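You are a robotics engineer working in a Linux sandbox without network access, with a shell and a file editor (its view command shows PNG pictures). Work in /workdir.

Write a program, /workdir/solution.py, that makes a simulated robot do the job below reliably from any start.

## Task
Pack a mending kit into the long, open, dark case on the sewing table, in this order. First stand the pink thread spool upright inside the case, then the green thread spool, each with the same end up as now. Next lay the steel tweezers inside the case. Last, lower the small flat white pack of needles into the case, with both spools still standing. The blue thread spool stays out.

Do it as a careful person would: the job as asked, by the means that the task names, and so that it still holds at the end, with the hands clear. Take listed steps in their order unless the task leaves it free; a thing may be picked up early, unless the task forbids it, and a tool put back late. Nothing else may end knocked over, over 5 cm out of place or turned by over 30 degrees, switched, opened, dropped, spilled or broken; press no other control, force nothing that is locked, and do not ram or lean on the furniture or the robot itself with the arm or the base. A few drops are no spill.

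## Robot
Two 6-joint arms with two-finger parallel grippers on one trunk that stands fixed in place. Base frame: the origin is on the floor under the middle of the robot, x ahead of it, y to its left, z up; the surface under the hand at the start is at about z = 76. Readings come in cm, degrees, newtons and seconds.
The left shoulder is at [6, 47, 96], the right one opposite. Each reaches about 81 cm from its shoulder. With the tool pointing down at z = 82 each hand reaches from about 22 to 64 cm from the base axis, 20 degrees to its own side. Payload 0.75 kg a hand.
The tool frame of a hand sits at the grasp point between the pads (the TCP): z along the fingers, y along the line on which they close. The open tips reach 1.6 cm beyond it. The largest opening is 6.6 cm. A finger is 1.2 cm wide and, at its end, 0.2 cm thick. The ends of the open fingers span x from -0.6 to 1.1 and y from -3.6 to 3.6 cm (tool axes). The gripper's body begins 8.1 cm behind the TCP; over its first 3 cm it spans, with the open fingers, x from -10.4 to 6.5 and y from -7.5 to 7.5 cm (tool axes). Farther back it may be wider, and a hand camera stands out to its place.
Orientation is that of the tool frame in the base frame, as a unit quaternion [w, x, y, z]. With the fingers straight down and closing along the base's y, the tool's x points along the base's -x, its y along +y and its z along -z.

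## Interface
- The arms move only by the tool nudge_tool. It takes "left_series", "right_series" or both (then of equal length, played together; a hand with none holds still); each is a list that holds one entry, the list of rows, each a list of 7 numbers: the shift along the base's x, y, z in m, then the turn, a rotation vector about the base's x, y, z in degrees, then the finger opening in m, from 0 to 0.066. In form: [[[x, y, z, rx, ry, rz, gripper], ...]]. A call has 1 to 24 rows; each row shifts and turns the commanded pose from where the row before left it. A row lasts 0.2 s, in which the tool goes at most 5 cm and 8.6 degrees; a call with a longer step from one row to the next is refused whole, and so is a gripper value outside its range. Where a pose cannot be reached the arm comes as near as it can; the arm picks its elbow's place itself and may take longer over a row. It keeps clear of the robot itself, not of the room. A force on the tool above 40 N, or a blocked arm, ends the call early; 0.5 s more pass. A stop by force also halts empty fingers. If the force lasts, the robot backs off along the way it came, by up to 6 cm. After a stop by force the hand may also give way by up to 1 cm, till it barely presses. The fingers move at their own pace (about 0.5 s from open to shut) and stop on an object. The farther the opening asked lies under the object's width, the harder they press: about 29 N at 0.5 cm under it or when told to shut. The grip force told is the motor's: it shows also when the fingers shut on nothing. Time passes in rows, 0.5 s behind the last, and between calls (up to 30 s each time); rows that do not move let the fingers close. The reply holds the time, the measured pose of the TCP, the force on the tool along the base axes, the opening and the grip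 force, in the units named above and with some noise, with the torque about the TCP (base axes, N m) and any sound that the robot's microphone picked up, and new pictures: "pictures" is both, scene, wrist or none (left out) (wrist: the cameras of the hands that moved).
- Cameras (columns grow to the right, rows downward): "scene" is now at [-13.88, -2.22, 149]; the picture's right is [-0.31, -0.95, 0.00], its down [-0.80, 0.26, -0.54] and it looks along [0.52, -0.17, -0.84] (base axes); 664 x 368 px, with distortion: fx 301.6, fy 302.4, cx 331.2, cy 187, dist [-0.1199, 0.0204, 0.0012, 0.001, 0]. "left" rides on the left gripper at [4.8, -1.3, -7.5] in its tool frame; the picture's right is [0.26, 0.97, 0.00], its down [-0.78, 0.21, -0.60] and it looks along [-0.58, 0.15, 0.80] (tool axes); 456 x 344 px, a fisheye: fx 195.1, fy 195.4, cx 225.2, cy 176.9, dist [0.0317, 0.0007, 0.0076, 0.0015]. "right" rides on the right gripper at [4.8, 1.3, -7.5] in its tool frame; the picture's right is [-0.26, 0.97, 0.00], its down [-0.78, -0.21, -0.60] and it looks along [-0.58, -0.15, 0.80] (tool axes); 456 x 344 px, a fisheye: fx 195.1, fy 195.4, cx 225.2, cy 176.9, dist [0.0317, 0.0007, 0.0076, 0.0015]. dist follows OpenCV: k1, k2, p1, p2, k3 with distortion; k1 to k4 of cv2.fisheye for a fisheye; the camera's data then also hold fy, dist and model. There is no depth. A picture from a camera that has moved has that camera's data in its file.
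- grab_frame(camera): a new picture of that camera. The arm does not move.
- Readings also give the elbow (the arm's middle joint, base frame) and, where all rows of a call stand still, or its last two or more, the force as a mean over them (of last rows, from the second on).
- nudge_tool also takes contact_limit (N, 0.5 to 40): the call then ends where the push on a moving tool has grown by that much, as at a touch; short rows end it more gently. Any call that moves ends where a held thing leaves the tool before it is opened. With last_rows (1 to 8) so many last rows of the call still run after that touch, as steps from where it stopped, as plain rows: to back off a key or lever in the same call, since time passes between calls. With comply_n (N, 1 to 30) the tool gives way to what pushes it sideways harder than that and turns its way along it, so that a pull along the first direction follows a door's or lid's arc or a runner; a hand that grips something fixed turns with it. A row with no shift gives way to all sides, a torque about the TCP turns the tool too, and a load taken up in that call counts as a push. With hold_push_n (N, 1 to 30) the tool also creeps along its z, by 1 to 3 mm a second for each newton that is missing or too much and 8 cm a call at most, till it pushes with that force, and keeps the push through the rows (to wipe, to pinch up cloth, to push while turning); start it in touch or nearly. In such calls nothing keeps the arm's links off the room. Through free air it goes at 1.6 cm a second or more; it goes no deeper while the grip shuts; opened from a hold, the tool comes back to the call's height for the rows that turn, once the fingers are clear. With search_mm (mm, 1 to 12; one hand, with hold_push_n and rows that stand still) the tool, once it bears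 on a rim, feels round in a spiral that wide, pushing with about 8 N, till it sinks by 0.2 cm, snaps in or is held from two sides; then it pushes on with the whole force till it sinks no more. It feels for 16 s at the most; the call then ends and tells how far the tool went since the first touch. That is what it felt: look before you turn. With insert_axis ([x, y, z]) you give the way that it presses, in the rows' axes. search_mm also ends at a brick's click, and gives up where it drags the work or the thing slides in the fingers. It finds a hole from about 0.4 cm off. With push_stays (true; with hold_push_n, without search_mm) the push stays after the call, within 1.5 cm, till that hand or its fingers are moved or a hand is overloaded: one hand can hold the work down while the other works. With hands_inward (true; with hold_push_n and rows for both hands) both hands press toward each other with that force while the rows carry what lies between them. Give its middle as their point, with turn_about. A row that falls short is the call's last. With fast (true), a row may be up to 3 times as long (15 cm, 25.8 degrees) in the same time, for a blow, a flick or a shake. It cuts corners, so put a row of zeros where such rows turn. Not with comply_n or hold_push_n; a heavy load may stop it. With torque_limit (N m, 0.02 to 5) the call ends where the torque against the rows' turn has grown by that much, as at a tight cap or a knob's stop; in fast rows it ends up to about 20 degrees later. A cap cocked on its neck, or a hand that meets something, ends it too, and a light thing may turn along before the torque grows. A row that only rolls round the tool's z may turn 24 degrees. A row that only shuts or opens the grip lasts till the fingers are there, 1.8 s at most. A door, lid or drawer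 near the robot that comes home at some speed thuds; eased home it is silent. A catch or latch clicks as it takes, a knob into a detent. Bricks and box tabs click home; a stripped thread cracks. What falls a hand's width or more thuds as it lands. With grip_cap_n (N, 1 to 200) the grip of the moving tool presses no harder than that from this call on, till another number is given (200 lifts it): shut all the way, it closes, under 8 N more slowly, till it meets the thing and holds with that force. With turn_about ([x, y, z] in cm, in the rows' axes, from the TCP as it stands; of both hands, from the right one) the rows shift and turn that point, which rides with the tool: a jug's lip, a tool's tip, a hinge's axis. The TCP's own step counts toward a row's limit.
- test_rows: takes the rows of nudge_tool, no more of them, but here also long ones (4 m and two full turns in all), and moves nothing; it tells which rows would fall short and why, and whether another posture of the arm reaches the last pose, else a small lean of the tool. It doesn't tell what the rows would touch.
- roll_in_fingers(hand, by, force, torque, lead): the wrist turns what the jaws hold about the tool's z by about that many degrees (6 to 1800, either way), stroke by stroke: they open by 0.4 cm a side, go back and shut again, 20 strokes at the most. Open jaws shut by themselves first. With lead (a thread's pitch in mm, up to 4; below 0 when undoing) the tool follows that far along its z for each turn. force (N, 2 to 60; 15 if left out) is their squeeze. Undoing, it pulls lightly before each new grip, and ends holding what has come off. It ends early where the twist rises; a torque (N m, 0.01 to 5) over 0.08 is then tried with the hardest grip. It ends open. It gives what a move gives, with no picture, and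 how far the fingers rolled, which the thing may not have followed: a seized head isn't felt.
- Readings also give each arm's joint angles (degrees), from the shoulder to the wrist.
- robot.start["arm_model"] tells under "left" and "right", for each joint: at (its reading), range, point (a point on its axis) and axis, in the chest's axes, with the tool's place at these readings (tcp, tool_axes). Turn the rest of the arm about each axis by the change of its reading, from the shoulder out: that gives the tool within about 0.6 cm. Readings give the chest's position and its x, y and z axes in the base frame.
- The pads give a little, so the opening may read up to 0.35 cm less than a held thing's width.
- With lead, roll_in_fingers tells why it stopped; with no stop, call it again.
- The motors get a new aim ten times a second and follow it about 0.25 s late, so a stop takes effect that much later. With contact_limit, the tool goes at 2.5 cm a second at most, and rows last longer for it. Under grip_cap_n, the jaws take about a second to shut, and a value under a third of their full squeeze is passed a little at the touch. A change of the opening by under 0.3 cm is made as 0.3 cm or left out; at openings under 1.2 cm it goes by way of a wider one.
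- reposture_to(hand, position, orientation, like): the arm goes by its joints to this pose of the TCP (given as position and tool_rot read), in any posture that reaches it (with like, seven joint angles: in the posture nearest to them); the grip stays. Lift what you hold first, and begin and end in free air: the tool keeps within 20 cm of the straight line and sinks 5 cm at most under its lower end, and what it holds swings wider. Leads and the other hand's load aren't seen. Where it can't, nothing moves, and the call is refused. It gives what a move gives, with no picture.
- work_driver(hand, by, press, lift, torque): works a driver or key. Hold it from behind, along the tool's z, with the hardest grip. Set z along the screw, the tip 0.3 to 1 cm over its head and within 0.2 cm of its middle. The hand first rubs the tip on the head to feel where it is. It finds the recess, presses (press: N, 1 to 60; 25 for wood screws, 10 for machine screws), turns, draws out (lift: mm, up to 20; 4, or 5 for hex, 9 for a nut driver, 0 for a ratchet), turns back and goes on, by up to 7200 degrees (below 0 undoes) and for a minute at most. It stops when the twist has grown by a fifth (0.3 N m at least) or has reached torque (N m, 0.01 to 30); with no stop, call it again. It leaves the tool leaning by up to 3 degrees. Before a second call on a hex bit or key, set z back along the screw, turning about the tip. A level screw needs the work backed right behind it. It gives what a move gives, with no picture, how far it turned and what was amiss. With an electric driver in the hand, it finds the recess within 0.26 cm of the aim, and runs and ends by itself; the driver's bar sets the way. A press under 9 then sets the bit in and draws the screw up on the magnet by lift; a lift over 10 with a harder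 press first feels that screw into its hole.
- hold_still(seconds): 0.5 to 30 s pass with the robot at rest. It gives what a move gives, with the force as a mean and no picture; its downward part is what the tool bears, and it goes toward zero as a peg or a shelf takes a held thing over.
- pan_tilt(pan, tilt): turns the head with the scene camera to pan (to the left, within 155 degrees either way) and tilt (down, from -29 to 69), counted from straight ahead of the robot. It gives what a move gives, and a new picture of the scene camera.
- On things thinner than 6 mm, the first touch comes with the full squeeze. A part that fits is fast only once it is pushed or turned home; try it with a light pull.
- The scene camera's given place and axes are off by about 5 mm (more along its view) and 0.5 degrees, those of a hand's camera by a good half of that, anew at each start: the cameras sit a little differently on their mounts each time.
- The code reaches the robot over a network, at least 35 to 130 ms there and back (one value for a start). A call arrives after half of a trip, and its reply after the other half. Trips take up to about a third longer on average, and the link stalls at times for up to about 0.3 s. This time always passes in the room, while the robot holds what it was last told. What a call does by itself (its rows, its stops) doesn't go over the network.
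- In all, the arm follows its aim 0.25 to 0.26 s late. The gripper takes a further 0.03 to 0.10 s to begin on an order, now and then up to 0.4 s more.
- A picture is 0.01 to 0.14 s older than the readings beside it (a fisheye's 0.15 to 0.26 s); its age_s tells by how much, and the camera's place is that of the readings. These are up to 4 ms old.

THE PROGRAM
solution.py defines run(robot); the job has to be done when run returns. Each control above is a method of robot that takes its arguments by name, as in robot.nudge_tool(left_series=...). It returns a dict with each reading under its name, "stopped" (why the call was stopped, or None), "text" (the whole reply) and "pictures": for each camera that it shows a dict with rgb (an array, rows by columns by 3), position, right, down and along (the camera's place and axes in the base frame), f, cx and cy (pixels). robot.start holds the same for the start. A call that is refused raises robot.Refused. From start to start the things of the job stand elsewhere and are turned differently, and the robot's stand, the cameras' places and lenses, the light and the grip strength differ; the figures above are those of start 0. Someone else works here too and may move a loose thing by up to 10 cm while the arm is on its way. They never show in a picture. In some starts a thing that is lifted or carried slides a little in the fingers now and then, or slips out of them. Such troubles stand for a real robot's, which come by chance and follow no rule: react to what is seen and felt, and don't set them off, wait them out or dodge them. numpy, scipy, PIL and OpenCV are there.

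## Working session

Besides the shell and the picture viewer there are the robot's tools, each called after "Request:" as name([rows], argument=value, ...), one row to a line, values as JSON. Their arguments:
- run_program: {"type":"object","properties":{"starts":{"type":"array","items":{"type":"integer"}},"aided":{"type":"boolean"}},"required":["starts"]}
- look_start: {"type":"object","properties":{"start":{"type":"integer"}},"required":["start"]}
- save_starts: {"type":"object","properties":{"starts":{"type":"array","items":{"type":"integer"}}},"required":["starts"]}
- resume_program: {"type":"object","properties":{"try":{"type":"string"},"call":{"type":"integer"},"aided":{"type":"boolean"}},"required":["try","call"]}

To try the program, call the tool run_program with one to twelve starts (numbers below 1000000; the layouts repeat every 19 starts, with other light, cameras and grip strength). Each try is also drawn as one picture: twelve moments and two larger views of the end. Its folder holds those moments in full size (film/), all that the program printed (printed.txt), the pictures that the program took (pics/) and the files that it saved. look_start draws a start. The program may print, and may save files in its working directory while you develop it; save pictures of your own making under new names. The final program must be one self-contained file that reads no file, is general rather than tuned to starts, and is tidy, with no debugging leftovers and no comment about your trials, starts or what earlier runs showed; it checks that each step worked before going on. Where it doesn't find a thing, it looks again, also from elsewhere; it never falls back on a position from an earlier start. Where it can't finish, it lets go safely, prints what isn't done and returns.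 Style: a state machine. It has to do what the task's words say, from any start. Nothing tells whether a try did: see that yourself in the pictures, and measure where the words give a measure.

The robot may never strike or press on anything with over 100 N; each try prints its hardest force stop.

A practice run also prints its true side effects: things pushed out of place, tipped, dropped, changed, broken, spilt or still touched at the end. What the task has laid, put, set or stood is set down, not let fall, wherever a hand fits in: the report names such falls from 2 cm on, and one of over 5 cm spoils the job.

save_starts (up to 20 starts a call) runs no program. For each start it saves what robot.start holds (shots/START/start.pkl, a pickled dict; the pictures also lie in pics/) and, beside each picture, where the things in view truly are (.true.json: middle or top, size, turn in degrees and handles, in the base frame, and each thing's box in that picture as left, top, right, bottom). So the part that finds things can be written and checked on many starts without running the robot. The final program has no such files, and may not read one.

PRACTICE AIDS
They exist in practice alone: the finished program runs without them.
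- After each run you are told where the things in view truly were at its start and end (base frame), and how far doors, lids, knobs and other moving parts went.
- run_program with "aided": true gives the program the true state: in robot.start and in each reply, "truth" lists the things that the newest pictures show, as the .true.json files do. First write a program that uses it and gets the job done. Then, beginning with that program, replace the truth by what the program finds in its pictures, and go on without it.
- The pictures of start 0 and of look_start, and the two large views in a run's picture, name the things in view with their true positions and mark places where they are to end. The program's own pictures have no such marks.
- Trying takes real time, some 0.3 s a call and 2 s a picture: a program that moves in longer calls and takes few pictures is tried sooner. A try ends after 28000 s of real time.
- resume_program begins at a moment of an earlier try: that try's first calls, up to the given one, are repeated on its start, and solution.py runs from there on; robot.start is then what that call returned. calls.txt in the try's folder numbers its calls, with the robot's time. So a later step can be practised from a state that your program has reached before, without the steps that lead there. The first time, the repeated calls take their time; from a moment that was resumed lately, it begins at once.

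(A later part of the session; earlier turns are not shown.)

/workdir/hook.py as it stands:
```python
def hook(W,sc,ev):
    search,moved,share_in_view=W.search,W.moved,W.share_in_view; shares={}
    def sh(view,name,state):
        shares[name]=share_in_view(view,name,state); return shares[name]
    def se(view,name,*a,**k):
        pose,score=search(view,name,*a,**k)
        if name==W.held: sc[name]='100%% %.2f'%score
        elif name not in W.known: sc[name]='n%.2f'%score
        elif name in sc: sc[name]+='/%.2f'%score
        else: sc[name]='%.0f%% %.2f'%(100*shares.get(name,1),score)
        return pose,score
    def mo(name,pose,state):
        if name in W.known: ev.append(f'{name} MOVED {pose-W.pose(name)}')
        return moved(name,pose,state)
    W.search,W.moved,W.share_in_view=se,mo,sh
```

```bash
cd /workdir && sed -n 900,1305p core.py
```

```text
        return found + (case_walls(self.pose('case'), WALL) if name != 'case' and 'case' in self.known else [])

    def offsets(self, hand):
        """By how much the joints truly lie beyond their readings."""
        return self.mean[SLOTS[hand, 'joints']]

    def joints_for(self, hand, position, axes, like):
        """The true joint angles that give the tool this pose."""
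        frame = frame_of(position, axes) @ np.linalg.inv(error_frame(self.mean[SLOTS[hand, 'slack']]))
        return inverse(hand, frame[:3, 3], frame[:3, :3], like)

    def unsure(self, arm):
        """Whether it is still little known how the tool is truly turned."""
        tools = self.tools(arm.hand, arm.joints, self.rng.multivariate_normal(self.mean, self.cov, 200))
        return tools[:, :3, :3].std(0).max() > np.radians(1.3)

    # Frames, for many states at once

    def tools(self, hand, joints, states):
        frames = frame_of(*forward(hand, joints + states[:, SLOTS[hand, 'joints']]))
        return frames @ error_frame(states[:, SLOTS[hand, 'slack']])

    def cameras(self, view, states, on_tool=False):
        mounts = view.mount @ error_frame(states[:, SLOTS[(view.hand, 'mount') if view.hand else 'scene']])
        return mounts if on_tool or not view.hand else self.tools(view.hand, view.joints, states) @ mounts

    def frames(self, name, poses):
        """The frames of a thing at these poses: in the base frame, or if it is held in the tool frame."""
        if name == self.held:
            axes = np.swapaxes(tool_axes(0, poses[:, 2]), 1, 2) @ turn(2, self.heading)
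            return frame_of(np.insert(poses[:, :2], 1, 0, axis=1), axes)
        heights = {'machine': 0., 'case': TABLE}.get(name, TABLE + WALL * self.inside(poses))
        return frame_of(np.c_[poses[:, :2], heights + 0 * poses[:, 0]], turn(2, poses[:, 2] * (name not in SPOOLS)))

    def relative(self, view, name, states, poses=None):
        """The frames of a thing, or of the fingers, in the camera's axes."""
        to_camera = np.linalg.inv(self.cameras(view, states, name in ('fingers', self.held)))
        if name == 'fingers':
            return to_camera
        return to_camera @ self.frames(name, states[:, SLOTS[name]] if poses is None else poses)

    @staticmethod
    def facing(name, frames):
        """Frames that turn a spool's outline toward the camera."""
        if name not in SPOOLS:
            return np.eye(4)[None]
        x, y, _ = -np.einsum('nji,nj->in', frames[:, :3, :3], frames[:, :3, 3])
        return frame_of(np.zeros(3), turn(2, np.degrees(np.arctan2(y, x))))

    # Matching outlines

    def match(self, view, name, states, poses=None, screens=()):
        """For each state or pose: how well each stroke matches, from -1 to 1 or nan if it is hidden;
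        which strokes are edges; and the tints that they are matched by."""
        outline = finger_outline(view.opening) if name == 'fingers' else OUTLINES[name]
        frames = self.relative(view, name, states, poses)
        if name in SPOOLS:
            frames = frames @ self.facing(name, frames)
        showing = view.showing(outline, frames)
        steps = np.moveaxis(view.steps(outline, frames, name in ('fingers', self.held)), -1, 0)
        hidden = ~showing
        if len(screens):
            camera = self.cameras(view, states[:1])[0]
            hidden |= blocked(camera[:3, 3], placed(camera @ frames, outline[:, POINT]), screens)
        steps = np.where(hidden, np.float32('nan'), np.ascontiguousarray(steps))
        tints = outline[:, TINT].T[:, None].astype(np.float32)
        if name == 'tweezers':
            # Steel may look lighter or darker than what it lies on, but it does so on both of its sides.
            # Where it glares, it loses its warm tint.
            lighter = steps.mean(0)
            glare = (lighter > 0.1) & (np.sum(tints * steps, 0) < 0)
            tints = tints * ~glare + np.sign(lighter[:, ::2] + lighter[:, 1::2]).repeat(2, 1) / 0.9
        return np.clip(np.sum(tints * steps, 0), -1, 1), showing, tints

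    def score(self, view, name, states, poses=None, screens=()):
        """How well a thing matches, up to 1. What is mostly hidden cannot match well."""
        contrasts, showing, _ = self.match(view, name, states, poses, screens)
        seen = ~np.isnan(contrasts)
        if name in SMALL:
            contrasts = np.fmin(contrasts[:, ::2], contrasts[:, 1::2]).repeat(2, 1)
        share = seen.sum(1) / np.maximum(showing.sum(1), 1)
        return np.where(seen, contrasts, 0).sum(1) / np.maximum(seen.sum(1), 1) * discount(name, share)

    def eye(self, view, state):
        return self.cameras(view, state[None])[0, :3, 3]

    def in_range(self, view, state, poses, slant=2.2):
        """Whether each place on the table is near enough, and not seen at too flat an angle."""
        x, y, height = self.eye(view, state) - TABLE * UP
        return np.hypot(np.linalg.norm(poses[..., :2] - [x, y], axis=-1), height) < min(view.range, slant * height)

    def share_in_view(self, view, name, state):
        if name in SMALL and not self.in_range(view, state, self.pose(name), 5 if name in SPOOLS else 2.5):
            return 0.
        contrasts, showing, _ = self.match(view, name, state[None], None, self.screens(name))
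        return np.sum(~np.isnan(contrasts)) / max(showing.sum(), 1)

    def align(self, view, state, key, names):
        """The state with one camera's errors changed so that these things match best."""
        slot = SLOTS[key]
        root = np.linalg.cholesky(self.cov[slot, slot]).T

        def score(draws):
            states = np.tile(state, (len(draws), 1))
            states[:, slot] += draws @ root
            return sum((2 if name == 'case' else 1) * self.score(view, name, states) for name in names) \
                - 0.01 * np.sum(draws ** 2, 1)

        aligned = state.copy()
        aligned[slot] += climb(score, self.rng.normal(0, 1.2, (4000, 6)), 0.3 * np.eye(6), self.rng, 7)[0] @ root
        return aligned

    def candidates(self, view, name, state, centre, radius):
        """A grid of poses on the table, within the radius and the camera's range."""
        along, across, turning = STRIDES[name]
        offsets = grid(np.arange(-radius, radius, along), np.arange(-radius, radius, across), [0])
        offsets = offsets[np.linalg.norm(offsets, axis=1) < radius]
        x0, x1, y0, y1 = FREE_TOP
        for yaw in np.arange(0, 180, turning):
            points = from_frame((*centre[:2], yaw), offsets)
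            x, y, _ = to_frame(self.pose('machine'), points).T
            poses = points[self.in_range(view, state, points) & (x > x0) & (x < x1) & (y > y0) & (y < y1)] + yaw * UP
            yield from np.array_split(poses, len(poses) // 20000 + 1) if len(poses) else ()

    def knob_candidates(self, view, state):
        """Poses of the machine that put its knob on something red."""
        points = grid(np.arange(20, 120, 0.6), np.arange(-110, 110, 0.6), KNOB[2:])
        pixels = view.project(placed(np.linalg.inv(self.cameras(view, state[None])), points))
        redness = np.concatenate([view.colours(part)[0] for part in np.array_split(pixels, 4, 1)]) @ (WARM + BLUE / 3)
        points = points[np.argsort(-np.nan_to_num(redness))[:500]]
        for yaw in np.arange(0, 360, STRIDES['machine'][2]):
            yield (points - turn(2, yaw) @ KNOB) * [1, 1, 0] + yaw * UP

    def free(self, name, poses):
        """Whether the thing could be at these poses, for the machine and the other things."""
        others = fixed_solids(self.pose('machine'))
        if name != 'case':
            others += [thing_solid(other, self.pose(other), TABLE) for other in self.loose([name, 'tweezers'])]
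            others += case_walls(self.pose('case'), WALL) if 'case' in self.known else []
        spine = grid(np.linspace(-0.4, 0.4, 13) * (SIZE[name][0] - SIZE[name][1]) * (name != 'case'), [0], [0.3])
        return clearance(np.moveaxis(placed(self.frames(name, poses), spine), 0, -1), others) > 0.2

    def search(self, view, name, state, batches, expected=False, thorough=True):
        """The pose that matches best, from the best of the batches, and its score.

        If the thing is expected here, a pose that would be a surprise has to match better.
        """
        def score(poses):
            scores = self.score(view, name, state[None], poses, screens)
            if name == 'machine':
                return scores
            if expected:
                return scores - 0.2 * np.minimum(self.surprise(view, name, state, poses), 1) ** 2
            return scores - ~self.free(name, poses)

        screens, starts = self.screens(name), []
        for poses in batches:
            ranking = np.argsort(-self.score(view, name, state[None], poses))
            starts.append(poses[ranking[:600 if name in SPOOLS else 40]])
        if not starts:
            return None, 0.
        starts = np.vstack(starts)
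        steps = np.diag([0.25, 0.25, 3.]) * (1.5 if name == 'case' else 1)
        pose, best = climb(score, starts, steps, self.rng)
        if name != 'tweezers' or not thorough:
            return pose, best
        # Their sides match nearly as well when they are shifted along, or turned end for end.
        shifted = from_frame(pose, grid(np.arange(-3, 3.1, 0.2), [0], pose[2] + np.array([0, 180])))
        return climb(score, shifted, steps / 3, self.rng)

    def locate(self, view, name, state, wanted):
        """Where a thing is in the picture, or None: first where it should be, then round about."""
        expected = self.pose(name)
        if name == self.held:
            self.loosen(name, (0.2, 0.2, 3))
            draws = expected + self.rng.normal(size=(1500, 3)) * [0.5, 0.5, 8]
            pose, score = self.search(view, name, state, [draws], True)
            return pose if score > REFUTED else None
        if name not in self.known:
            pose, score = self.search(view, name, state, self.knob_candidates(view, state) if name == 'machine' else
                                      self.candidates(view, name, state, self.pose('machine'), 62))
            return pose if score > DISCOVERED else None
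        share = self.share_in_view(view, name, state)
        if share < (0.1 if name == 'case' else 0.25):
            return None
        draws = expected + self.rng.normal(size=(400, 3)) * [0.4, 0.4, 2]
        near, near_score = self.search(view, name, state, [draws], True, share > 0.9)
        quality = near_score / discount(name, share)
        far, far_score = near, 0
        may_have_moved = name != 'machine' and (wanted or name == 'case' or name in SPOOLS and share > 0.7)
        if may_have_moved and quality < 0.85 and share > 0.45:
            far, far_score = self.search(view, name, state, self.candidates(view, name, state, expected, 12))
        if far_score > max(DISCOVERED, quality + 0.12 + 0.8 * (1 - share) * (name == 'tweezers')):
            return far
        if quality > CONFIRMED and (near_score > 0.3 or name == 'case'):
            return near
        if quality < REFUTED:
            self.missed.add(name)
        return None

    # Updates

    def reset(self, name, pose, spread):
        slot = SLOTS[name]
        self.cov[slot], self.cov[:, slot] = 0, 0
        self.cov[slot, slot], self.mean[slot] = np.diag(np.square(spread)), pose
        self.known.add(name)

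    def loosen(self, key, spread):
        self.cov[SLOTS[key], SLOTS[key]] += np.diag(np.square(spread))

    def age(self, arm):
        """Forget an arm's slack by as much as the arm has travelled."""
        slot, keep = SLOTS[arm.hand, 'slack'], np.exp((self.travelled[arm.hand] - arm.travelled - 0.5) / 30)
        self.travelled[arm.hand] = arm.travelled
        self.mean[slot] *= keep
        self.cov[slot] *= keep
        self.cov[:, slot] *= keep
        self.loosen((arm.hand, 'slack'), SLACK * np.sqrt(1 - keep ** 2))

    def around(self, state):
        """The state, and a small step from it along each unknown."""
        return state + 0.05 * np.eye(len(state) + 1, len(state), -1)

    def surprise(self, view, name, state, poses):
        """How far each pose lies from the expected one, for the camera. Over 1 means that the thing has moved."""
        def ends(frames):
            return placed(frames, points).transpose(1, 0, 2).reshape(len(frames), 6)

        length, _, height = SIZE[name]
        points = [[0, 0, 0], [0, 0, height]] if name in SPOOLS else [[-length / 2, 0, 0], [length / 2, 0, 0]]
        yaw = self.pose(name)[2]
        poses = np.c_[poses[:, :2], yaw + wrap(poses[:, 2] - yaw, 180)]
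        expected = ends(self.relative(view, name, self.around(self.mean)))
        gaps = ends(self.relative(view, name, state[None], poses)) - expected[0]
        slopes = (expected[1:] - expected[0]) / 0.05
        noise = (0.5 if name in ('case', 'tweezers') else 0.3) + 0.002 * np.linalg.norm(expected[0])
        spread = np.linalg.cholesky(slopes.T @ self.cov @ slopes + noise ** 2 * np.eye(6))
        return np.linalg.norm(np.linalg.solve(spread, gaps.T), axis=0) / 3.5

    def measure(self, view, name, state, reach):
        """The edges of a thing within reach (cm, but no less than two pixels) of where the state puts them."""
        outline = finger_outline(view.opening) if name == 'fingers' else OUTLINES[name].copy()
        frame = self.relative(view, name, state[None])[0]
        contrasts, _, tints = self.match(view, name, state[None], None, self.screens(name))
        outline[:, TINT] = tints[:, 0].T
        outline = outline[~np.isnan(contrasts[0])]
        outline[:, :TINT] = outline[:, :TINT] @ self.facing(name, frame[None])[0, :3, :3].T
        if not len(outline):
            return (np.zeros((0, 3)),) * 3
        scale = view.lens['f'] / np.linalg.norm(placed(frame[None], outline[:, POINT]), axis=0).mean()
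        pixels = np.ceil(max(2, reach * scale * (3 if name == 'case' else 1)))
        return view.edges(outline, frame, pixels, name in ('fingers', self.held))

    def fit(self, view, names, state):
        """Update the filter with the edges of these things, starting from a state that nearly fits them."""
        for reach, tolerance in ((0.35, 6), (0.25, 3), (0.15, 2), (0.1, 1.5)):
            found = {name: self.measure(view, name, state, reach) for name in names}
            found = {name: edges for name, edges in found.items() if len(edges[0]) > 3}
            if not found:
                return
            for _ in range(3):
                rows = []
                for name, (points, pixels, normals) in found.items():
                    seen = placed(self.relative(view, name, self.around(state)), points)
                    misses = np.sum((view.project(seen) - pixels) * normals, -1)
                    scale = view.lens['f'] / np.linalg.norm(seen[:, 0], axis=0)
                    blur = np.hypot(0.7, (0.15 if name == 'machine' else 0.04) * scale)
                    weights = 1 / np.hypot(blur, misses[0] / tolerance)
                    block = np.c_[(misses[1:] - misses[0]).T / 0.05, misses[0]] * weights[:, None]
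                    # All edges of a thing may lie too far out or in by the same half pixel or so.
                    total = weights @ weights
                    rows.append(block - np.outer(weights, weights @ block) / total * (1 - (1 + 0.4 * total) ** -0.5))
                slopes, misses = np.vstack(rows)[:, :-1], np.vstack(rows)[:, -1]
                gain = np.linalg.solve(slopes @ self.cov @ slopes.T + np.eye(len(misses)), slopes @ self.cov).T
                state = self.mean + gain @ (slopes @ (state - self.mean) - misses)
        cov = self.cov - gain @ slopes @ self.cov
        self.mean, self.cov = state, (cov + cov.T) / 2

    def fit_mount(self, view):
        """Fit a hand camera's mount to the fingers, if that explains more of their edges than any fit before."""
        def agreeing():
            frame = self.relative(view, 'fingers', self.mean[None])
            points, pixels, normals = view.edges(finger_outline(view.opening), frame[0], 2, True)
            return np.sum(np.abs(np.sum((view.project(placed(frame, points))[0] - pixels) * normals, 1)) < 1)

        mount, before = (view.hand, 'mount'), (self.mean, self.cov.copy())
        needed = max(agreeing() + 3, self.finger_edges[view.hand])
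        if self.finger_edges[view.hand] > FEW_EDGES:
            self.loosen(mount, (0.2, 0.2, 0.2, 0, 0, 0))
        self.fit(view, ['fingers'], self.align(view, self.mean, mount, ['fingers']))
        if agreeing() > needed:
            self.finger_edges[view.hand] = agreeing()
        else:
            self.mean, self.cov = before

    def prepare(self, picture, arm):
        """The view of a picture. A hand camera's mount is fitted to the fingers, which are then left out."""
        view = View(picture, arm)
        if not arm:
            self.loosen('scene', (0.05, 0.05, 0.05, 0.1, 0.1, 0.1))
            return view
        self.age(arm)
        if self.holder is not arm and arm.opening > 2:
            self.fit_mount(view)
        levels = finger_points(arm.opening).reshape(-1, 2, 5, 3)
        hulls = [levels[k:k + 2, side].reshape(-1, 3) for k in range(len(levels) - 1) for side in (0, 1)]
        view.cover(self.relative(view, 'fingers', self.mean[None])[0], hulls)
        return view

    def look(self, picture, arm=None, wanted=()):
        """Take in a picture, with a wider search for the wanted things. Returns the things that it shows."""
        view = self.prepare(picture, arm)
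        state, seen, self.missed = self.mean.copy(), [], set()
        if arm:
            anchors = [name for name in ['case'] + self.loose() if name in self.known]
            if self.unsure(arm) and anchors:
                state = self.align(view, state, (arm.hand, 'joints'), anchors)
        for name in ('machine', 'case', 'green', 'blue', 'pink', 'pack', 'tweezers'):
            pose = self.locate(view, name, state, name in wanted) if self.to_be_seen(name, arm, wanted) else None
            if pose is not None:
                self.adopt(view, name, pose, state)
                seen.append(name)
        self.fit(view, seen, state)
        for name in set(seen) - {'machine'}:
            away = np.linalg.norm(self.relative(view, name, self.mean[None])[0, :3, 3])
            self.loosen(name, away * np.array([0.003, 0.003, 0.01]))
        # A lamp's reflection can look like the tweezers, but it does not stay put when the camera moves.
        if 'tweezers' in seen and self.glimpse is not None:
            if np.linalg.norm(self.eye(view, self.mean)[:2] - self.glimpse) < 6:
                seen.remove('tweezers')
            else:
                self.glimpse = None
        return seen

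    def watch(self, picture, arms):
        """Whether the case has stayed put, for all that a picture of the head's shows of it past the arms.

        Slid along its length, the case still matches on its long sides. So the strokes vote between its
        place and the best place round about. That it is hidden behind an arm tells nothing.
        """
        if 'case' not in self.known:
            return True
        view, state, expected = View(picture), self.mean.copy(), self.pose('case')
        view.cover(np.linalg.inv(self.cameras(view, state[None])[0]),
                   [hull for arm in arms for hull in arm_hulls(arm.hand, arm.joints, arm.opening)])
        draws = expected + self.rng.normal(size=(400, 3)) * [0.4, 0.4, 2]
        near, _ = self.search(view, 'case', state, [draws], True)
        far, score = self.search(view, 'case', state, [draws, *self.candidates(view, 'case', state, expected, 14)])
        contrasts = self.match(view, 'case', state[None], np.array([near, far]), self.screens('case'))[0]
        near_votes, far_votes = np.nansum(2 * np.clip(contrasts, 0, 1) - 1, 1)
        is_telling = score > CONFIRMED or np.sum(contrasts[0] < 0.25) > 1
        if not is_telling or far_votes < near_votes + 3 or self.surprise(view, 'case', state, far[None]) < 1:
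            return True
        if score > DISCOVERED:
            self.adopt(view, 'case', far, state)
            self.fit(view, ['case'], state)
        return False

    def to_be_seen(self, name, arm, wanted):
        """Whether to look for a thing in a picture of this arm's camera, or else of the head's."""
        if name == 'machine':
            return not arm
        if name == self.held:
            return arm is self.holder and name != 'tweezers'
        return 'machine' in self.known and (name in self.known or name in wanted)

    def adopt(self, view, name, pose, state):
        """Enter into the state where a thing was found. Only the tweezers' two ends can be told apart."""
        is_new = name not in self.known
        half_turns = 0 if is_new else 180 * round((pose[2] - self.pose(name)[2]) / 180)
        if name == 'tweezers':
            self.mean[SLOTS[name]][2] += half_turns
        else:
            pose[2] -= half_turns
        if is_new or name not in ('machine', self.held) and self.surprise(view, name, state, pose[None]) > 1:
            if name == 'tweezers' and (is_new or np.linalg.norm((pose - self.pose(name))[:2]) > 2.5):
                self.glimpse = self.eye(view, state)[:2]
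            self.moved(name, pose, state)
        state[SLOTS[name]] = pose

    def moved(self, name, pose, state):
        """A thing is at a new place. What is in the case goes with it."""
        for other in self.loose() if name == 'case' else ():
            if self.in_case(other):
                x, y, _ = from_frame(pose, to_frame(self.pose('case'), self.pose(other)))
                state[SLOTS[other]] = x, y, self.pose(other)[2] + pose[2] - self.pose('case')[2]
                self.reset(other, state[SLOTS[other]], (1, 1, 5))
        self.reset(name, pose, SPREADS[name])

    def take(self, name, arm):
        """The arm has gripped the thing."""
        self.age(arm)
        tool = self.tools(arm.hand, arm.joints, self.mean[None])[0]
        frame = np.linalg.inv(tool) @ self.frames(name, self.pose(name)[None])[0]
        tilt = np.degrees(np.arctan2(-frame[0, 2], -frame[2, 2]))
        self.held, self.holder, self.heading = name, arm, 180 * (frame[1, 1] < 0)
        self.reset(name, (frame[0, 3], frame[2, 3], tilt), (0.3, 0.3, 3))

    def release(self):
        """The held thing is no longer in the fingers: it is to be looked for under them."""
        self.age(self.holder)
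        self.reset(self.held, self.carried()[[X, Y, YAW]], (0.4, 0.4, 5))
        self.held = self.holder = None
        self.loosen('case', (0.15, 0.15, 0.5))
```

```bash
cd /workdir && sed -n 1305,1870p core.py
```

```text
# ----------------------------------------------------------------------------------- moving an arm

# Friction makes each joint trail its aim by about this much, on the side it came from.
PLAY = np.array([0.08, 1.0, 0.22, 0.08, 0.12, 0.1])
MAX_ROWS = 24


class Setback(Exception):
    """A step did not go as planned."""


class Arm:
    """Moves one arm along joint paths, and leads each joint by its play so that it really gets there."""

    def __init__(self, robot, hand):
        self.robot, self.hand = robot, hand
        self.signs = np.array([-1, 1, 1, -1, 1, -1]) if hand == 'left' else np.ones(6)
        self.grip = FULL_OPEN
        self.position, self.travelled = np.array(robot.start[f'{hand}_position'], float), 0.
        self.read(robot.start)
        self.mount = np.linalg.inv(frame_of(self.position, self.axes)) @ camera_frame(robot.start['pictures'][hand])
        self.aim, self.side, self.offset = self.joints, np.zeros(6), np.zeros(6)

    def read(self, reply):
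        w, x, y, z = reply[f'{self.hand}_tool_rot']
        position = np.array(reply[f'{self.hand}_position'], float)
        self.travelled += np.linalg.norm(position - self.position)
        self.position, self.axes = position, Rotation.from_quat([x, y, z, w]).as_matrix()
        angles = np.delete(reply[f'{self.hand}_joint angles'], 2) * self.signs - [0, 0, 90, 0, 0, 0]
        self.joints = inverse(self.hand, self.position, self.axes, angles)
        self.opening = reply[f'{self.hand}_opening']

    def checked(self, reply, still=False):
        """Take in a reply. A stop of an arm that stands still comes from the friction in its joints."""
        self.read(reply)
        if reply['stopped'] or 'short by' in reply['text']:
            self.aim = None
            if not still:
                raise Setback(f'the {self.hand} arm was ' + ('stopped' if reply['stopped'] else 'short of reach'))
        return reply

    def reposture(self, joints):
        """Go by the joints. This also makes the commanded pose known, after a call that ended early."""
        aim = joints + self.offset
        position, axes = forward(self.hand, aim)
        x, y, z, w = Rotation.from_matrix(axes).as_quat().tolist()
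        like = np.insert((aim + [0, 0, 90, 0, 0, 0]) * self.signs, 2, 0)
        self.side = np.clip((joints - self.joints) / 2, -1, 1)
        self.checked(self.robot.reposture_to(hand=self.hand, position=position.tolist(),
                                             orientation=[w, x, y, z], like=like.tolist()))
        self.aim = aim
        self.offset = np.clip(aim - self.joints - PLAY * self.side, -3, 3)

    def send(self, rows, **options):
        series = [[[*map(float, row), self.grip / 100] for row in rows]]
        return self.checked(self.robot.nudge_tool(**{f'{self.hand}_series': series}, **options), not rows.any())

    def follow(self, path, step):
        """Go through the joint angles of the path, at most step cm a row."""
        if self.aim is None:
            self.reposture(self.joints)
        aims, last = [self.aim], self.joints
        for joints in path:
            self.side = np.clip(self.side + (joints - last) / 0.08, -1, 1)
            aims.append(joints + self.offset + PLAY * self.side)
            last = joints
        aims = np.vstack([aims[0]] + [joint_line(a, b, 0.25) for a, b in zip(aims, aims[1:])])
        shifts, turns = self.steps(aims)
        lengths = np.maximum(np.linalg.norm(shifts, axis=1) / step, np.linalg.norm(turns, axis=1) / 7)
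        lengths = np.r_[0, np.cumsum(lengths + 1e-9)]
        marks = np.linspace(0, lengths[-1], int(lengths[-1]) + 2)
        shifts, turns = self.steps(np.stack([np.interp(marks, lengths, angles) for angles in aims.T], 1))
        rows = np.vstack([np.c_[shifts / 100, turns], np.zeros(6)])
        self.aim = aims[-1]
        for k in range(0, len(rows), MAX_ROWS):
            self.send(rows[k:k + MAX_ROWS])
        trust = 1. if len(rows) > 5 else 0.7
        self.offset += trust * (np.clip(self.aim - self.joints - PLAY * self.side, -3, 3) - self.offset)

    def steps(self, joints):
        positions, axes = forward(self.hand, joints)
        return np.diff(positions, axis=0), spin_of(axes[1:] @ np.swapaxes(axes[:-1], -1, -2))

    def travel(self, route):
        """Go along the corners of a route. Rows cannot lead the wrist through its straight posture."""
        path = []
        for start, end in zip(route, route[1:]):
            if min(start[4], end[4]) < 10 and max(start[4], end[4]) > -10:
                if path:
                    self.follow(np.vstack(path), 3.5)
                path = []
                self.reposture(end)
            else:
                path.append(joint_line(start, end))
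        if path:
            self.follow(np.vstack(path), 3.5)

    def slide_to(self, joints, step):
        """Take the tool in a straight line to where these joint readings have it."""
        position, axes = forward(self.hand, joints)
        share = np.linspace(0, 1, int(np.linalg.norm(position - self.position) / 1.5) + 2)[1:, None]
        between = Rotation.from_rotvec(share * spin_of(axes @ self.axes.T), degrees=True).as_matrix() @ self.axes
        self.follow(inverse(self.hand, self.position + share * (position - self.position), between, self.joints), step)

    def set_grip(self, opening, **options):
        self.grip = float(np.clip(opening, 0, FULL_OPEN))
        for _ in range(4):
            if not self.send(np.zeros((3, 6)), **options)['stopped']:
                return
        raise Setback(f'the {self.hand} fingers were stopped')

    def pictures(self):
        """The head's picture and this hand's."""
        pictures = self.send(np.zeros((1, 6)), pictures='both')['pictures']
        return pictures['scene'], pictures[self.hand]


# ------------------------------------------------------------------------------------------ the job

MAX_GRASPS = 30
MAX_SETBACKS = 8        # with nothing packed in between
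RETRY_COST = 3.         # of a grip like one that has failed
SQUEEZE = 22            # newtons
# Where the head looks for the machine, as (pan, tilt).
GLANCES = ((0, 50), (35, 42), (-35, 42), (0, 35), (70, 42), (-70, 42))
# The middle of the free part of the table, and points that together cover the table, in the machine's frame.
WORK_AREA = np.array([-6., -20, TABLE])
LOOKOUTS = np.vstack([grid((-14, 0, 13), (-9, -27, -45), [TABLE + 1]), grid([-14], (10, 28, 45), [TABLE + 1])])


class Job:
    """The state machine. Each state does one step, checks it, and returns the next state."""

    def __init__(self, robot):
        self.robot = robot
        self.rng = np.random.default_rng(0)
        self.world = World(self.rng)
        self.arms = {hand: Arm(robot, hand) for hand in HANDS}
        self.rest = {hand: self.rest_posture(arm) for hand, arm in self.arms.items()}
        self.first_views = [(robot.start['pictures'][hand], Arm(robot, hand)) for hand in HANDS]
        self.grasps = self.setbacks = 0
        self.packed = []
        self.tried = []                 # the grips tried since a thing was last packed
        self.deeper = {}                # how much deeper than planned each hand is to grasp, going by those tries
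        self.doubted = set()            # things that have to be seen before the work goes on
        self.eyes = []                  # where the hand cameras have looked from
        self.arm = self.name = None     # the arm at work, and the thing it works on
        self.pick = self.place = None   # the planned holds
        self.places = {}                # the hands and holds planned for all that is still to be packed
        self.case_then = None           # where the case stood when the place was planned
        self.way = None                 # the hold on whose way out the tool is

    def run(self):
        state = self.survey
        while state:
            try:
                state = state()
            except (Setback, self.robot.Refused) as trouble:
                print(f'Setback: {trouble}')
                self.setbacks += 1
                state = self.recover if self.setbacks <= MAX_SETBACKS else self.give_up

    # States

    def survey(self):
        """Look over the table from the head, with the arms out of the way."""
        for arm in self.arms.values():
            self.park(arm)
        for pan, tilt in GLANCES:
            if 'machine' not in self.world.known:
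                self.glance(pan, tilt, ['machine'])
        if 'machine' not in self.world.known:
            raise Setback('cannot find the sewing table')
        x, y, z = from_frame(self.world.pose('machine'), WORK_AREA) - self.robot.start['pictures']['scene']['position']
        self.glance(*np.degrees([np.arctan2(y, x), np.arctan2(-z, np.hypot(x, y))]), SIZE)
        while self.first_views:
            self.world.look(*self.first_views.pop(), set(SIZE) - self.world.known)
        self.doubted |= {'case', *ORDER} - self.world.known
        if self.world.glimpse is not None:
            self.doubted.add('tweezers')
        return self.calibrate

    def calibrate(self):
        """Let each hand's camera see known things, till it is clear how its tool truly stands."""
        for name in ('case', *ORDER):
            for arm in self.arms.values():
                if name in self.world.known and not self.world.held and self.world.unsure(arm):
                    self.look_at(self.world.spot(name)[:3] + UP, [arm.hand])
        return self.search

    def search(self):
        """Look for what is in doubt with the hand cameras: where it should be, then all over the table."""
        for name in ('case', *ORDER):
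            last = self.world.pose(name)
            if self.find(name):
                continue
            if name in SPOOLS or name not in self.packed:
                raise Setback(f'cannot find the {TITLE[name]}')
            # A flat thing that was let go in the case, and is nowhere else, lies hidden there.
            self.world.reset(name, last, (0.5, 0.5, 5))
            self.doubted.remove(name)
        return self.replan if self.world.held else self.plan

    def plan(self):
        """Choose the hand, the grip and the place for the next thing."""
        self.packed = [name for name in self.packed if self.world.in_case(name)]
        names = [name for name in ORDER if name not in self.packed]
        if not names:
            return self.finish
        self.name, self.grasps = names[0], self.grasps + 1
        if self.grasps > MAX_GRASPS:
            return self.give_up
        grips = {}
        for k, name in enumerate(names):
            solids = self.world.solids(names[:k + 1], self.world.in_case(name))
            grips[name] = {(hand, tilt): entry for hand in HANDS for tilt, entry in
                           table_holds(name, hand, self.world.spot(name), solids, self.rng).items()}
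        own = grips[self.name]
        if not own and self.world.in_case(self.name):
            self.packed.append(self.name)
            return self.plan
        if not own:
            raise Setback(f'no way to grip the {TITLE[self.name]}')
        for (hand, tilt), (cost, hold) in own.items():
            failures = sum(other == hand and abs(angle - tilt) < 12 for other, angle in self.tried[1:])
            own[hand, tilt] = cost + RETRY_COST * failures, hold
        costs = {name: self.grip_costs(found) for name, found in grips.items()}
        hand, self.place = self.choose(costs)
        grip = hand, self.place[TILT]
        if costs[self.name][grip] >= REGRASP_COST:
            grip, self.place = self.stopover({key: entry[0] for key, entry in own.items()}, grip)
        self.use(grip[0])
        self.pick = own[grip][1]
        self.tried.append(grip)
        return self.approach

    def approach(self):
        """Hover over the thing and look at it again."""
        self.arm.set_grip(pick_opening(self.name))
        self.hover(self.pick)
        self.aim_at_thing(3)
        return self.descend

    def descend(self):
        """Come close to the thing and look once more."""
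        self.move_along(self.pick, first_leg(self.name) + 1.5)
        self.aim_at_thing(1.2)
        return self.grasp

    def grasp(self):
        """Take the thing and lift it."""
        self.move_along(self.pick, first_leg(self.name), tolerance=0.2)
        self.touch_down(self.pick, self.deeper.get(self.arm.hand, 0))
        self.arm.set_grip(0, grip_cap_n=SQUEEZE)
        self.check_grasp()
        self.world.take(self.name, self.arm)
        self.withdraw()
        self.check_grasp()
        return self.carry

    def carry(self):
        """Hover over the place, and look at it and at the thing in the fingers."""
        self.hover(self.place)
        self.aim_at_place()
        return self.lower

    def replan(self):
        """Choose another place for the thing in the hand: in the case, or else on the table."""
        costs = {name: self.grip_costs({}) for name in ORDER if name not in self.packed}
        costs[self.name] = {(self.arm.hand, self.world.held_tilt()): 0.}
        try:
            self.place = self.choose(costs)[1]
        except Setback:
            self.place = self.table_place()
        return self.carry

    def lower(self):
        """Bring the thing close to its support and look once more."""
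        self.move_along(self.place, HOVER - 1, tolerance=0.2)
        self.move_along(self.place, 4., tolerance=0.25)
        self.aim_at_place()
        return self.set_down

    def set_down(self):
        """Let the thing touch, open the fingers and draw them out."""
        self.move_along(self.place, 1., tolerance=0.2)
        self.touch_down(self.place, 0.1)
        self.check_grip()
        self.arm.set_grip(self.opening_at(self.place))
        if self.gripping():
            self.arm.set_grip(0)
            raise Setback(f'the fingers do not let go of the {TITLE[self.name]}')
        self.world.release()
        if self.place[Z] > TABLE:
            self.packed.append(self.name)
            self.setbacks, self.tried, self.deeper = 0, [], {}
        self.doubted |= {self.name, *self.packed}
        self.withdraw()
        return self.inspect

    def inspect(self):
        """See that the thing is where it was put, and that all that was packed before is still in place."""
        if not self.world.held:
            self.arm.set_grip(FULL_OPEN)
        self.look()
        return self.search

    def finish(self):
        for arm in self.arms.values():
            self.park(arm)
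        print('The kit is packed.')

    def recover(self):
        """Get the tool clear after a setback. Then look again: from here if it was a small one, else from afar."""
        is_small = self.setbacks == 1 and self.arm and 'case' not in self.doubted
        if self.world.held and not self.gripping():
            self.world.release()
            self.doubted |= set(self.packed)
        if self.name:
            self.doubted |= {'case', self.name} - {self.world.held}
            if not self.world.held and self.way is not None:
                self.arm.set_grip(self.opening_at(self.way))
            self.withdraw()
        return self.inspect if is_small and self.world.known >= self.doubted else self.survey

    def give_up(self):
        """Tell what is not done, put down what is in the hand, and get clear."""
        undone = [TITLE[name] for name in ORDER if name not in self.packed or name in self.doubted]
        print('Not packed, or not seen to be: ' + (', '.join(undone) or 'nothing'))
        try:
            self.withdraw()
            if self.world.held and self.gripping():
                self.place = self.table_place()
                self.hover(self.place)
                self.set_down()
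            for arm in self.arms.values():
                arm.set_grip(FULL_OPEN)
                self.park(arm)
        except (Setback, self.robot.Refused) as trouble:
            print(f'Could not get clear: {trouble}')

    # Planning

    @staticmethod
    def grip_costs(grips):
        """What each hand and tilt costs beyond the best grip. Any can be had by way of a second grasp."""
        least = min([cost for cost, _ in grips.values()], default=0)
        return {(hand, tilt): min(grips.get((hand, tilt), [np.inf])[0] - least, REGRASP_COST)
                for hand in HANDS for tilt in TILTS}

    def choose(self, grip_costs):
        """The hand and the hold in the case for the first of these things, with room for the others."""
        self.case_then = self.world.pose('case')
        solids = self.world.solids(list(grip_costs), open_case=True)
        self.places = plan_places(grip_costs, self.case_then, solids, self.places, self.rng, self.world.foot(self.name))
        if self.name not in self.places:
            raise Setback(f'no room in the case for the {TITLE[self.name]}')
        return self.places[self.name]

    def stopover(self, grips, wanted):
        """The grip and the place on the table from which the thing can be taken with the wanted grip."""
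        solids = self.world.solids([self.name])
        spots = table_spots(self.name, self.world.pose('machine'), solids, self.world.pose(self.name))
        grip, place = plan_regrasp(self.name, grips, wanted, spots, solids, self.rng)
        if grip is None:
            raise Setback(f'no place on the table to take the {TITLE[self.name]} anew')
        return grip, place

    def table_place(self):
        """A hold that puts the held thing on the table, as near as may be: a little aslant if the grip is very flat."""
        solids, tilt = self.world.solids(), self.world.held_tilt()
        tilts = np.clip([tilt], -45, 50)
        for spot in table_spots(self.name, self.world.pose('machine'), solids, self.arm.position):
            found = table_holds(self.name, self.arm.hand, spot, solids, self.rng, tilts, self.world.foot(self.name), 0)
            for cost, hold in found.values():
                if cost < REGRASP_COST:
                    hold[[TILT, PITCH]] = tilt, hold[TILT] - tilt
                    return hold
        raise Setback(f'no place on the table for the {TITLE[self.name]}')

    def opening_at(self, hold):
        return release_opening(self.name) if hold[Z] > TABLE else pick_opening(self.name)

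    # Moving

    @staticmethod
    def rest_posture(arm):
        """Raised and drawn in, and turned outward so that the head sees the table."""
        outward = np.sign(SHOULDER[arm.hand][1])
        waist = outward * max(outward * arm.joints[0], 15)
        position = SHOULDER[arm.hand] + turn(2, waist) @ [18, 0, 20]
        return inverse(arm.hand, position, tool_axes(waist, 0))

    def park(self, arm):
        rest = self.rest[arm.hand]
        if np.abs(arm.joints - rest).max() < 8:
            return
        if 'machine' in self.world.known:
            self.travel(arm, rest)
        else:
            arm.reposture(arm.joints)
            arm.travel([arm.joints, np.r_[arm.joints[0], rest[1:5], arm.joints[5]], rest])

    def use(self, hand):
        """Work with this hand from now on, with the other one out of the way."""
        if self.arm and self.arm.hand != hand:
            self.park(self.arm)
        self.arm = self.arms[hand]

    def travel(self, arm, goal):
        offsets = self.world.offsets(arm.hand)
        route = plan_route(arm.hand, arm.joints + offsets, goal, arm.opening, self.world.solids(),
                           self.world.load(), self.rng)
        if route is None:
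            raise Setback(f'no free way for the {arm.hand} arm')
        self.way = None
        arm.travel(np.array(route) - offsets)

    def posture(self, hold, back, like):
        """The true joint angles at which the tool is so far back from a hold."""
        pose = hold_pose(self.name, self.arm.hand, hold, back, self.world.foot(self.name))
        return self.world.joints_for(self.arm.hand, *pose, like)

    def reading(self, hold, back):
        return self.posture(hold, back, self.arm.joints) - self.world.offsets(self.arm.hand)

    def distance_to(self, joints):
        return np.linalg.norm(forward(self.arm.hand, joints)[0] - self.arm.position)

    def how_far_back(self, hold):
        return min(np.arange(0, HOVER, 0.15), key=lambda back: self.distance_to(self.reading(hold, back)))

    def hover(self, hold):
        self.travel(self.arm, self.posture(hold, HOVER, self.posture(hold, 0, None)))
        self.way = hold

    def move_along(self, hold, back, tolerance=None):
        """Move on a hold's way out; with a tolerance, go on till the readings agree."""
        self.way, corner, now = hold, first_leg(self.name), self.how_far_back(hold)
        if min(back, now) + 0.3 < corner < max(back, now) - 0.3:
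            self.arm.slide_to(self.reading(hold, corner), 1. if now < corner else 1.5)
        self.arm.slide_to(self.reading(hold, back), 1. if back < corner else 1.5)
        for _ in range(0 if tolerance is None else 3):
            goal = self.reading(hold, min(back, self.how_far_back(hold)))
            if self.distance_to(goal) < tolerance:
                break
            self.arm.slide_to(goal, 1.)

    def touch_down(self, hold, overshoot):
        """Go all the way to a hold. Only the height is corrected there, so that nothing is dragged along."""
        self.move_along(hold, -overshoot)
        goal = self.reading(hold, -overshoot)
        if self.arm.position[2] - forward(self.arm.hand, goal)[0][2] > 0.2 + max(overshoot, 0):
            self.arm.slide_to(goal, 1.)

    def withdraw(self):
        if self.way is not None:
            self.move_along(self.way, HOVER)

    def gripping(self):
        return 0.5 * SIZE[self.name][1] < self.arm.opening < SIZE[self.name][1] + 0.4

    def check_grip(self):
        if not self.gripping():
            raise Setback(f'the fingers do not hold the {TITLE[self.name]}')

    def check_grasp(self):
        """Fingers that stick open were too low and have caught on the table. Empty ones may have been too high."""
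        if not self.gripping():
            change = -0.35 if self.arm.opening > SIZE[self.name][1] else 0.2
            self.deeper[self.arm.hand] = np.clip(self.deeper.get(self.arm.hand, 0) + change, -0.9, 0.4)
        self.check_grip()

    def check_case(self):
        if 'case' in self.doubted:
            raise Setback('the case must have been moved')

    # Looking

    def glance(self, pan, tilt, wanted):
        picture = self.robot.pan_tilt(pan=float(pan), tilt=float(np.clip(tilt, 0, 68)))['pictures']['scene']
        self.world.watch(picture, self.arms.values())
        self.world.look(picture, None, wanted)

    def look(self, *wanted):
        """Look with the hand's camera, while the head keeps an eye on the case."""
        from_head, from_hand = self.arm.pictures()
        case_stays = self.world.watch(from_head, self.arms.values())
        self.doubted -= set(self.world.look(from_hand, self.arm, self.doubted.union(wanted)))
        if not case_stays or 'case' in self.world.missed:
            self.doubted.add('case')
        self.eyes.append(self.arm.position + self.arm.axes @ LENS)

    def look_at(self, point, hands=HANDS):
        """Look at a point from a new place, if there is one within reach."""
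        arms = [self.arm] if self.world.held else [self.arms[hand] for hand in hands]
        for arm in sorted(arms, key=lambda arm: np.linalg.norm(SHOULDER[arm.hand] - point) - 30 * (arm is self.arm)):
            goal = vantage(arm.hand, arm.joints, point, arm.opening, self.world.solids(),
                           self.world.solids(open_case=True), self.world.load(), self.eyes[-3:], self.rng)
            if goal is not None:
                self.use(arm.hand)
                self.travel(arm, goal)
                return self.look()

    def confirm(self, name):
        """Whether a thing is beyond doubt, after looking at its place from up to three sides."""
        for _ in range(3):
            if name in self.doubted & self.world.known:
                self.look_at(self.world.spot(name)[:3] + UP)
        return name not in self.doubted

    def find(self, name):
        """Whether a thing is beyond doubt, after looking all over the table and the case if need be."""
        points = list(from_frame(self.world.pose('machine'), LOOKOUTS))
        if 'case' in self.world.known:
            points += list(from_frame(self.world.pose('case'), grid((-7, 7), [0], [FLOOR + 1])))
        last = self.world.pose(name)[:2] if self.world.pose(name).any() else points[0][:2]
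        points.sort(key=lambda point: -np.linalg.norm(point[:2] - last))
        while not self.confirm(name):
            self.world.known.discard(name)
            if not points:
                return False
            self.look_at(points.pop())
        return True

    def aim_at_thing(self, leeway):
        """Look, and bring the planned grasp up to date, unless the thing is off by more than the leeway."""
        self.look(self.name)
        self.check_case()
        spot, hold, is_spool = self.world.spot(self.name), self.pick.copy(), self.name in SPOOLS
        hold[:3] = spot[:3]
        hold[YAW] += 0 if is_spool else wrap(spot[3] - hold[YAW], 180)
        if self.name in self.world.missed or np.linalg.norm(hold[:2] - self.pick[:2]) > leeway \
                or abs(hold[YAW] - self.pick[YAW]) > 15:
            raise Setback(f'the {TITLE[self.name]} must have been moved')
        steps = np.array([0, 0, 0, 3 * is_spool, 0, 0, is_spool, 0.1, 0.15, 0.15])
        self.pick = self.refit(hold, steps, self.world.solids([self.name], self.world.in_case(self.name)))

    def aim_at_place(self):
        """Look, and bring the planned place up to date."""
        self.look()
        self.check_grip()
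        self.check_case()
        in_case, is_flat = self.place[Z] > TABLE, self.name not in SPOOLS
        hold, case = self.place.copy(), self.world.pose('case')
        hold[TILT] = self.world.held_tilt()
        if in_case:
            hold[:3] = from_frame(case, to_frame(self.case_then, hold[:3]))
            hold[YAW] += case[2] - self.case_then[2]
        if np.linalg.norm(hold[:2] - self.place[:2]) > 2:
            raise Setback('the case is not where it was thought to be')
        steps = np.array([0.25, 0.25, 0.1 * is_flat * in_case, 2, 0, 1.5, is_flat, 0, 0, 0])
        self.place, self.case_then = self.refit(hold, steps, self.world.solids(open_case=in_case)), case

    def refit(self, hold, steps, solids):
        hold = polish(self.name, self.arm.hand, hold, steps, self.opening_at(hold), solids, self.rng,
                      self.world.foot(self.name))
        if hold is None:
            raise Setback(f'there is too little room round the {TITLE[self.name]}')
        return hold


def run(robot):
    Job(robot).run()
```

```bash
cd /workdir && python rep.py 032_start146 0 20; cat runs/032_start146/calls.txt | head -30 | cut -c1-220
```

```text
  5 #0 surv s
  6 #1 surv s |cas n1.00 (0.2 1.2 -0) |gre n1.00 (-0.1 1.2) |blu n1.00 |pin n1.00 (-0.0 1.4) |pac n1.00 (0.0 1.3 0) |twe n0.78 X
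  0 #2 surv r |twe 100% 0.78 (-0.2 1.3 180)
  0 #3 surv l |twe 100% 0.71 (-0.3 2.2 -0)
  6 plan pink left pick [ 42.7  24.4  76.  296.1 -15.    0.    8.9   1.2  -0.5   0. ] place [ 49.9  14.8  76.4 185.5 -15.    0.    0.    0.    0.    0. ] 12s
  9 #4 appr l |pin 88% 1.00 (0.1 0.8) |twe 81% 0.58 (-0.5 1.9 -1)
 11 #5 desc l |pin 88% 0.97 (0.1 0.8) |twe 62% 0.66 (-0.4 1.8 -1)
 16 opening 2.3
 18 #6 carr l |pin 100% 0.99 HELD[ -0.4   3.9 -16.1] d[-0.   0.2 -0.1] t2/11
1 0.8 s reposture_to
2 3.7 s nudge_tool
3 4.5 s reposture_to
4 8.3 s nudge_tool
5 9.5 s pan_tilt
6 11.1 s pan_tilt
7 33.0 s nudge_tool
8 38.7 s nudge_tool
9 39.5 s nudge_tool
10 41.6 s nudge_tool
11 42.4 s nudge_tool
12 44.3 s nudge_tool
13 46.0 s nudge_tool
14 47.3 s nudge_tool
15 49.3 s nudge_tool
16 51.2 s nudge_tool
17 55.2 s nudge_tool
18 56.0 s nudge_tool
19 57.8 s nudge_tool
20 58.8 s nudge_tool
21 60.6 s nudge_tool
22 61.6 s nudge_tool
23 62.4 s nudge_tool
24 64.2 s nudge_tool
25 65.8 s nudge_tool
26 66.8 s nudge_tool
27 68.0 s nudge_tool
28 69.7 s nudge_tool
29 71.5 s nudge_tool
30 73.5 s nudge_tool
```

```bash
cd /workdir && ls runs/032_start146 runs/032_start146/film runs/032_start146/pics | head -70; cat wrapper.py; cat devrun.py | head -120
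```

```text
runs/032_start146:
calls.txt
film
film.png
log.pkl
looks.pkl
pics
printed.txt
solution.py

runs/032_start146/film:
00_0s.png
01_33s.png
02_42s.png
03_62s.png
04_76s.png
05_103s.png
06_118s.png
07_146s.png
08_165s.png
09_186s.png
10_202s.png
11_223s.png

runs/032_start146/pics:
000_left.json
000_left.png
000_right.json
000_right.png
000_scene.json
000_scene.png
006_scene.json
006_scene.png
007_scene.json
007_scene.png
012_left.json
012_left.png
012_scene.json
012_scene.png
014_left.json
014_left.png
014_scene.json
014_scene.png
023_left.json
023_left.png
023_scene.json
023_scene.png
029_left.json
029_left.png
029_scene.json
029_scene.png
040_left.json
040_left.png
040_scene.json
040_scene.png
047_right.json
047_right.png
047_scene.json
047_scene.png
049_right.json
049_right.png
049_scene.json
049_scene.png
057_right.json
057_right.png
057_scene.json
057_scene.png
060_right.json
060_right.png
060_scene.json
import sys; sys.path.insert(0,'/workdir')
import devrun
def run(robot): devrun.run(robot)
import sys,pickle,time,traceback; sys.path.insert(0,'/workdir')
import numpy as np, core as C
from hook import hook
np.set_printoptions(precision=1,suppress=True,linewidth=170,sign=' ')
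class Log:
    def __init__(s,robot): s.r=robot; s.start=robot.start; s.Refused=robot.Refused; s.log=[('start',{},robot.start,{})]; s.job=None; s.tag=''; s.notes=[]
    def note(s,*a): s.notes.append(f'{len(s.log)-1:3d} '+' '.join(map(str,a)))
    def __getattr__(s,k):
        def f(**a):
            meta=dict(tag=s.tag,name=s.job and s.job.name,held=s.job and s.job.world.held)
            try: r=getattr(s.r,k)(**a)
            except s.Refused as e: s.log.append((k,a,str(e),meta)); raise
            s.log.append((k,a,r,meta))
            for w in('sound','thud','click'):
                if w in r['text']: s.note('TEXT',[l for l in r['text'].split('\n') if w in l]); break
            return r
        return f
def traced(job,robot):
    robot.job=job; W=job.world; sc={}; ev=[]
    for n in 'survey calibrate search plan approach descend grasp carry replan lower set_down inspect finish recover give_up'.split():
        def mk(n,f):
            def g():
                robot.tag=n; t=time.process_time()
                try: o=f()
                except (C.Setback,robot.Refused) as e: robot.note('SETBACK in',n,e); raise
                a=job.arm
                if n in('plan','replan') and o!=job.finish: robot.note(f'{n} {job.name} {a.hand} pick',job.pick,'place',job.place,'%.0fs'%(time.process_time()-t))
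                if n=='grasp': robot.note('opening',a.opening)
                if n=='lower': robot.note('place',job.place)
                return o
            return g
        setattr(job,n,mk(n,getattr(job,n)))
    hook(W,sc,ev); look=W.look; robot.looks=[]
    def lk(pic,arm=None,wanted=()):
        sc.clear(); ev.clear(); t=time.process_time(); wanted=set(wanted); seen=look(pic,arm,wanted)
        i=max(k for k,l in enumerate(robot.log) if isinstance(l[2],dict) and any(p is pic for p in l[2].get('pictures',{}).values()))
        robot.looks.append(dict(i=i,n=len(robot.notes),tag=robot.tag,name=job.name,hand=arm and arm.hand,wanted=wanted,seen=seen,sc=dict(sc),ev=list(ev)+['MISSED %s'%W.missed]*bool(W.missed&{'case',job.name}),t=time.process_time()-t,
            mean=W.mean.copy(),cov=W.cov.copy(),known=set(W.known),held=W.held,heading=W.heading,holder=W.holder and (W.holder.hand,W.holder.joints.copy()),
            arm=arm and dict(hand=arm.hand,joints=arm.joints.copy(),opening=arm.opening,position=arm.position.copy(),axes=arm.axes.copy(),travelled=arm.travelled)))
        return seen
    W.look=lk; watch=W.watch
    def wa(pic,arms):
        before=W.pose('case'); ok=watch(pic,arms)
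        if not ok: robot.note('WATCH case',before,'->',W.pose('case'))
        return ok
    W.watch=wa
def run(robot):
    robot=Log(robot)
    try:
        job=C.Job(robot); traced(job,robot); job.run()
    finally:
        pickle.dump(robot.log,open('log.pkl','wb')); pickle.dump((robot.notes,robot.looks),open('looks.pkl','wb'))
```

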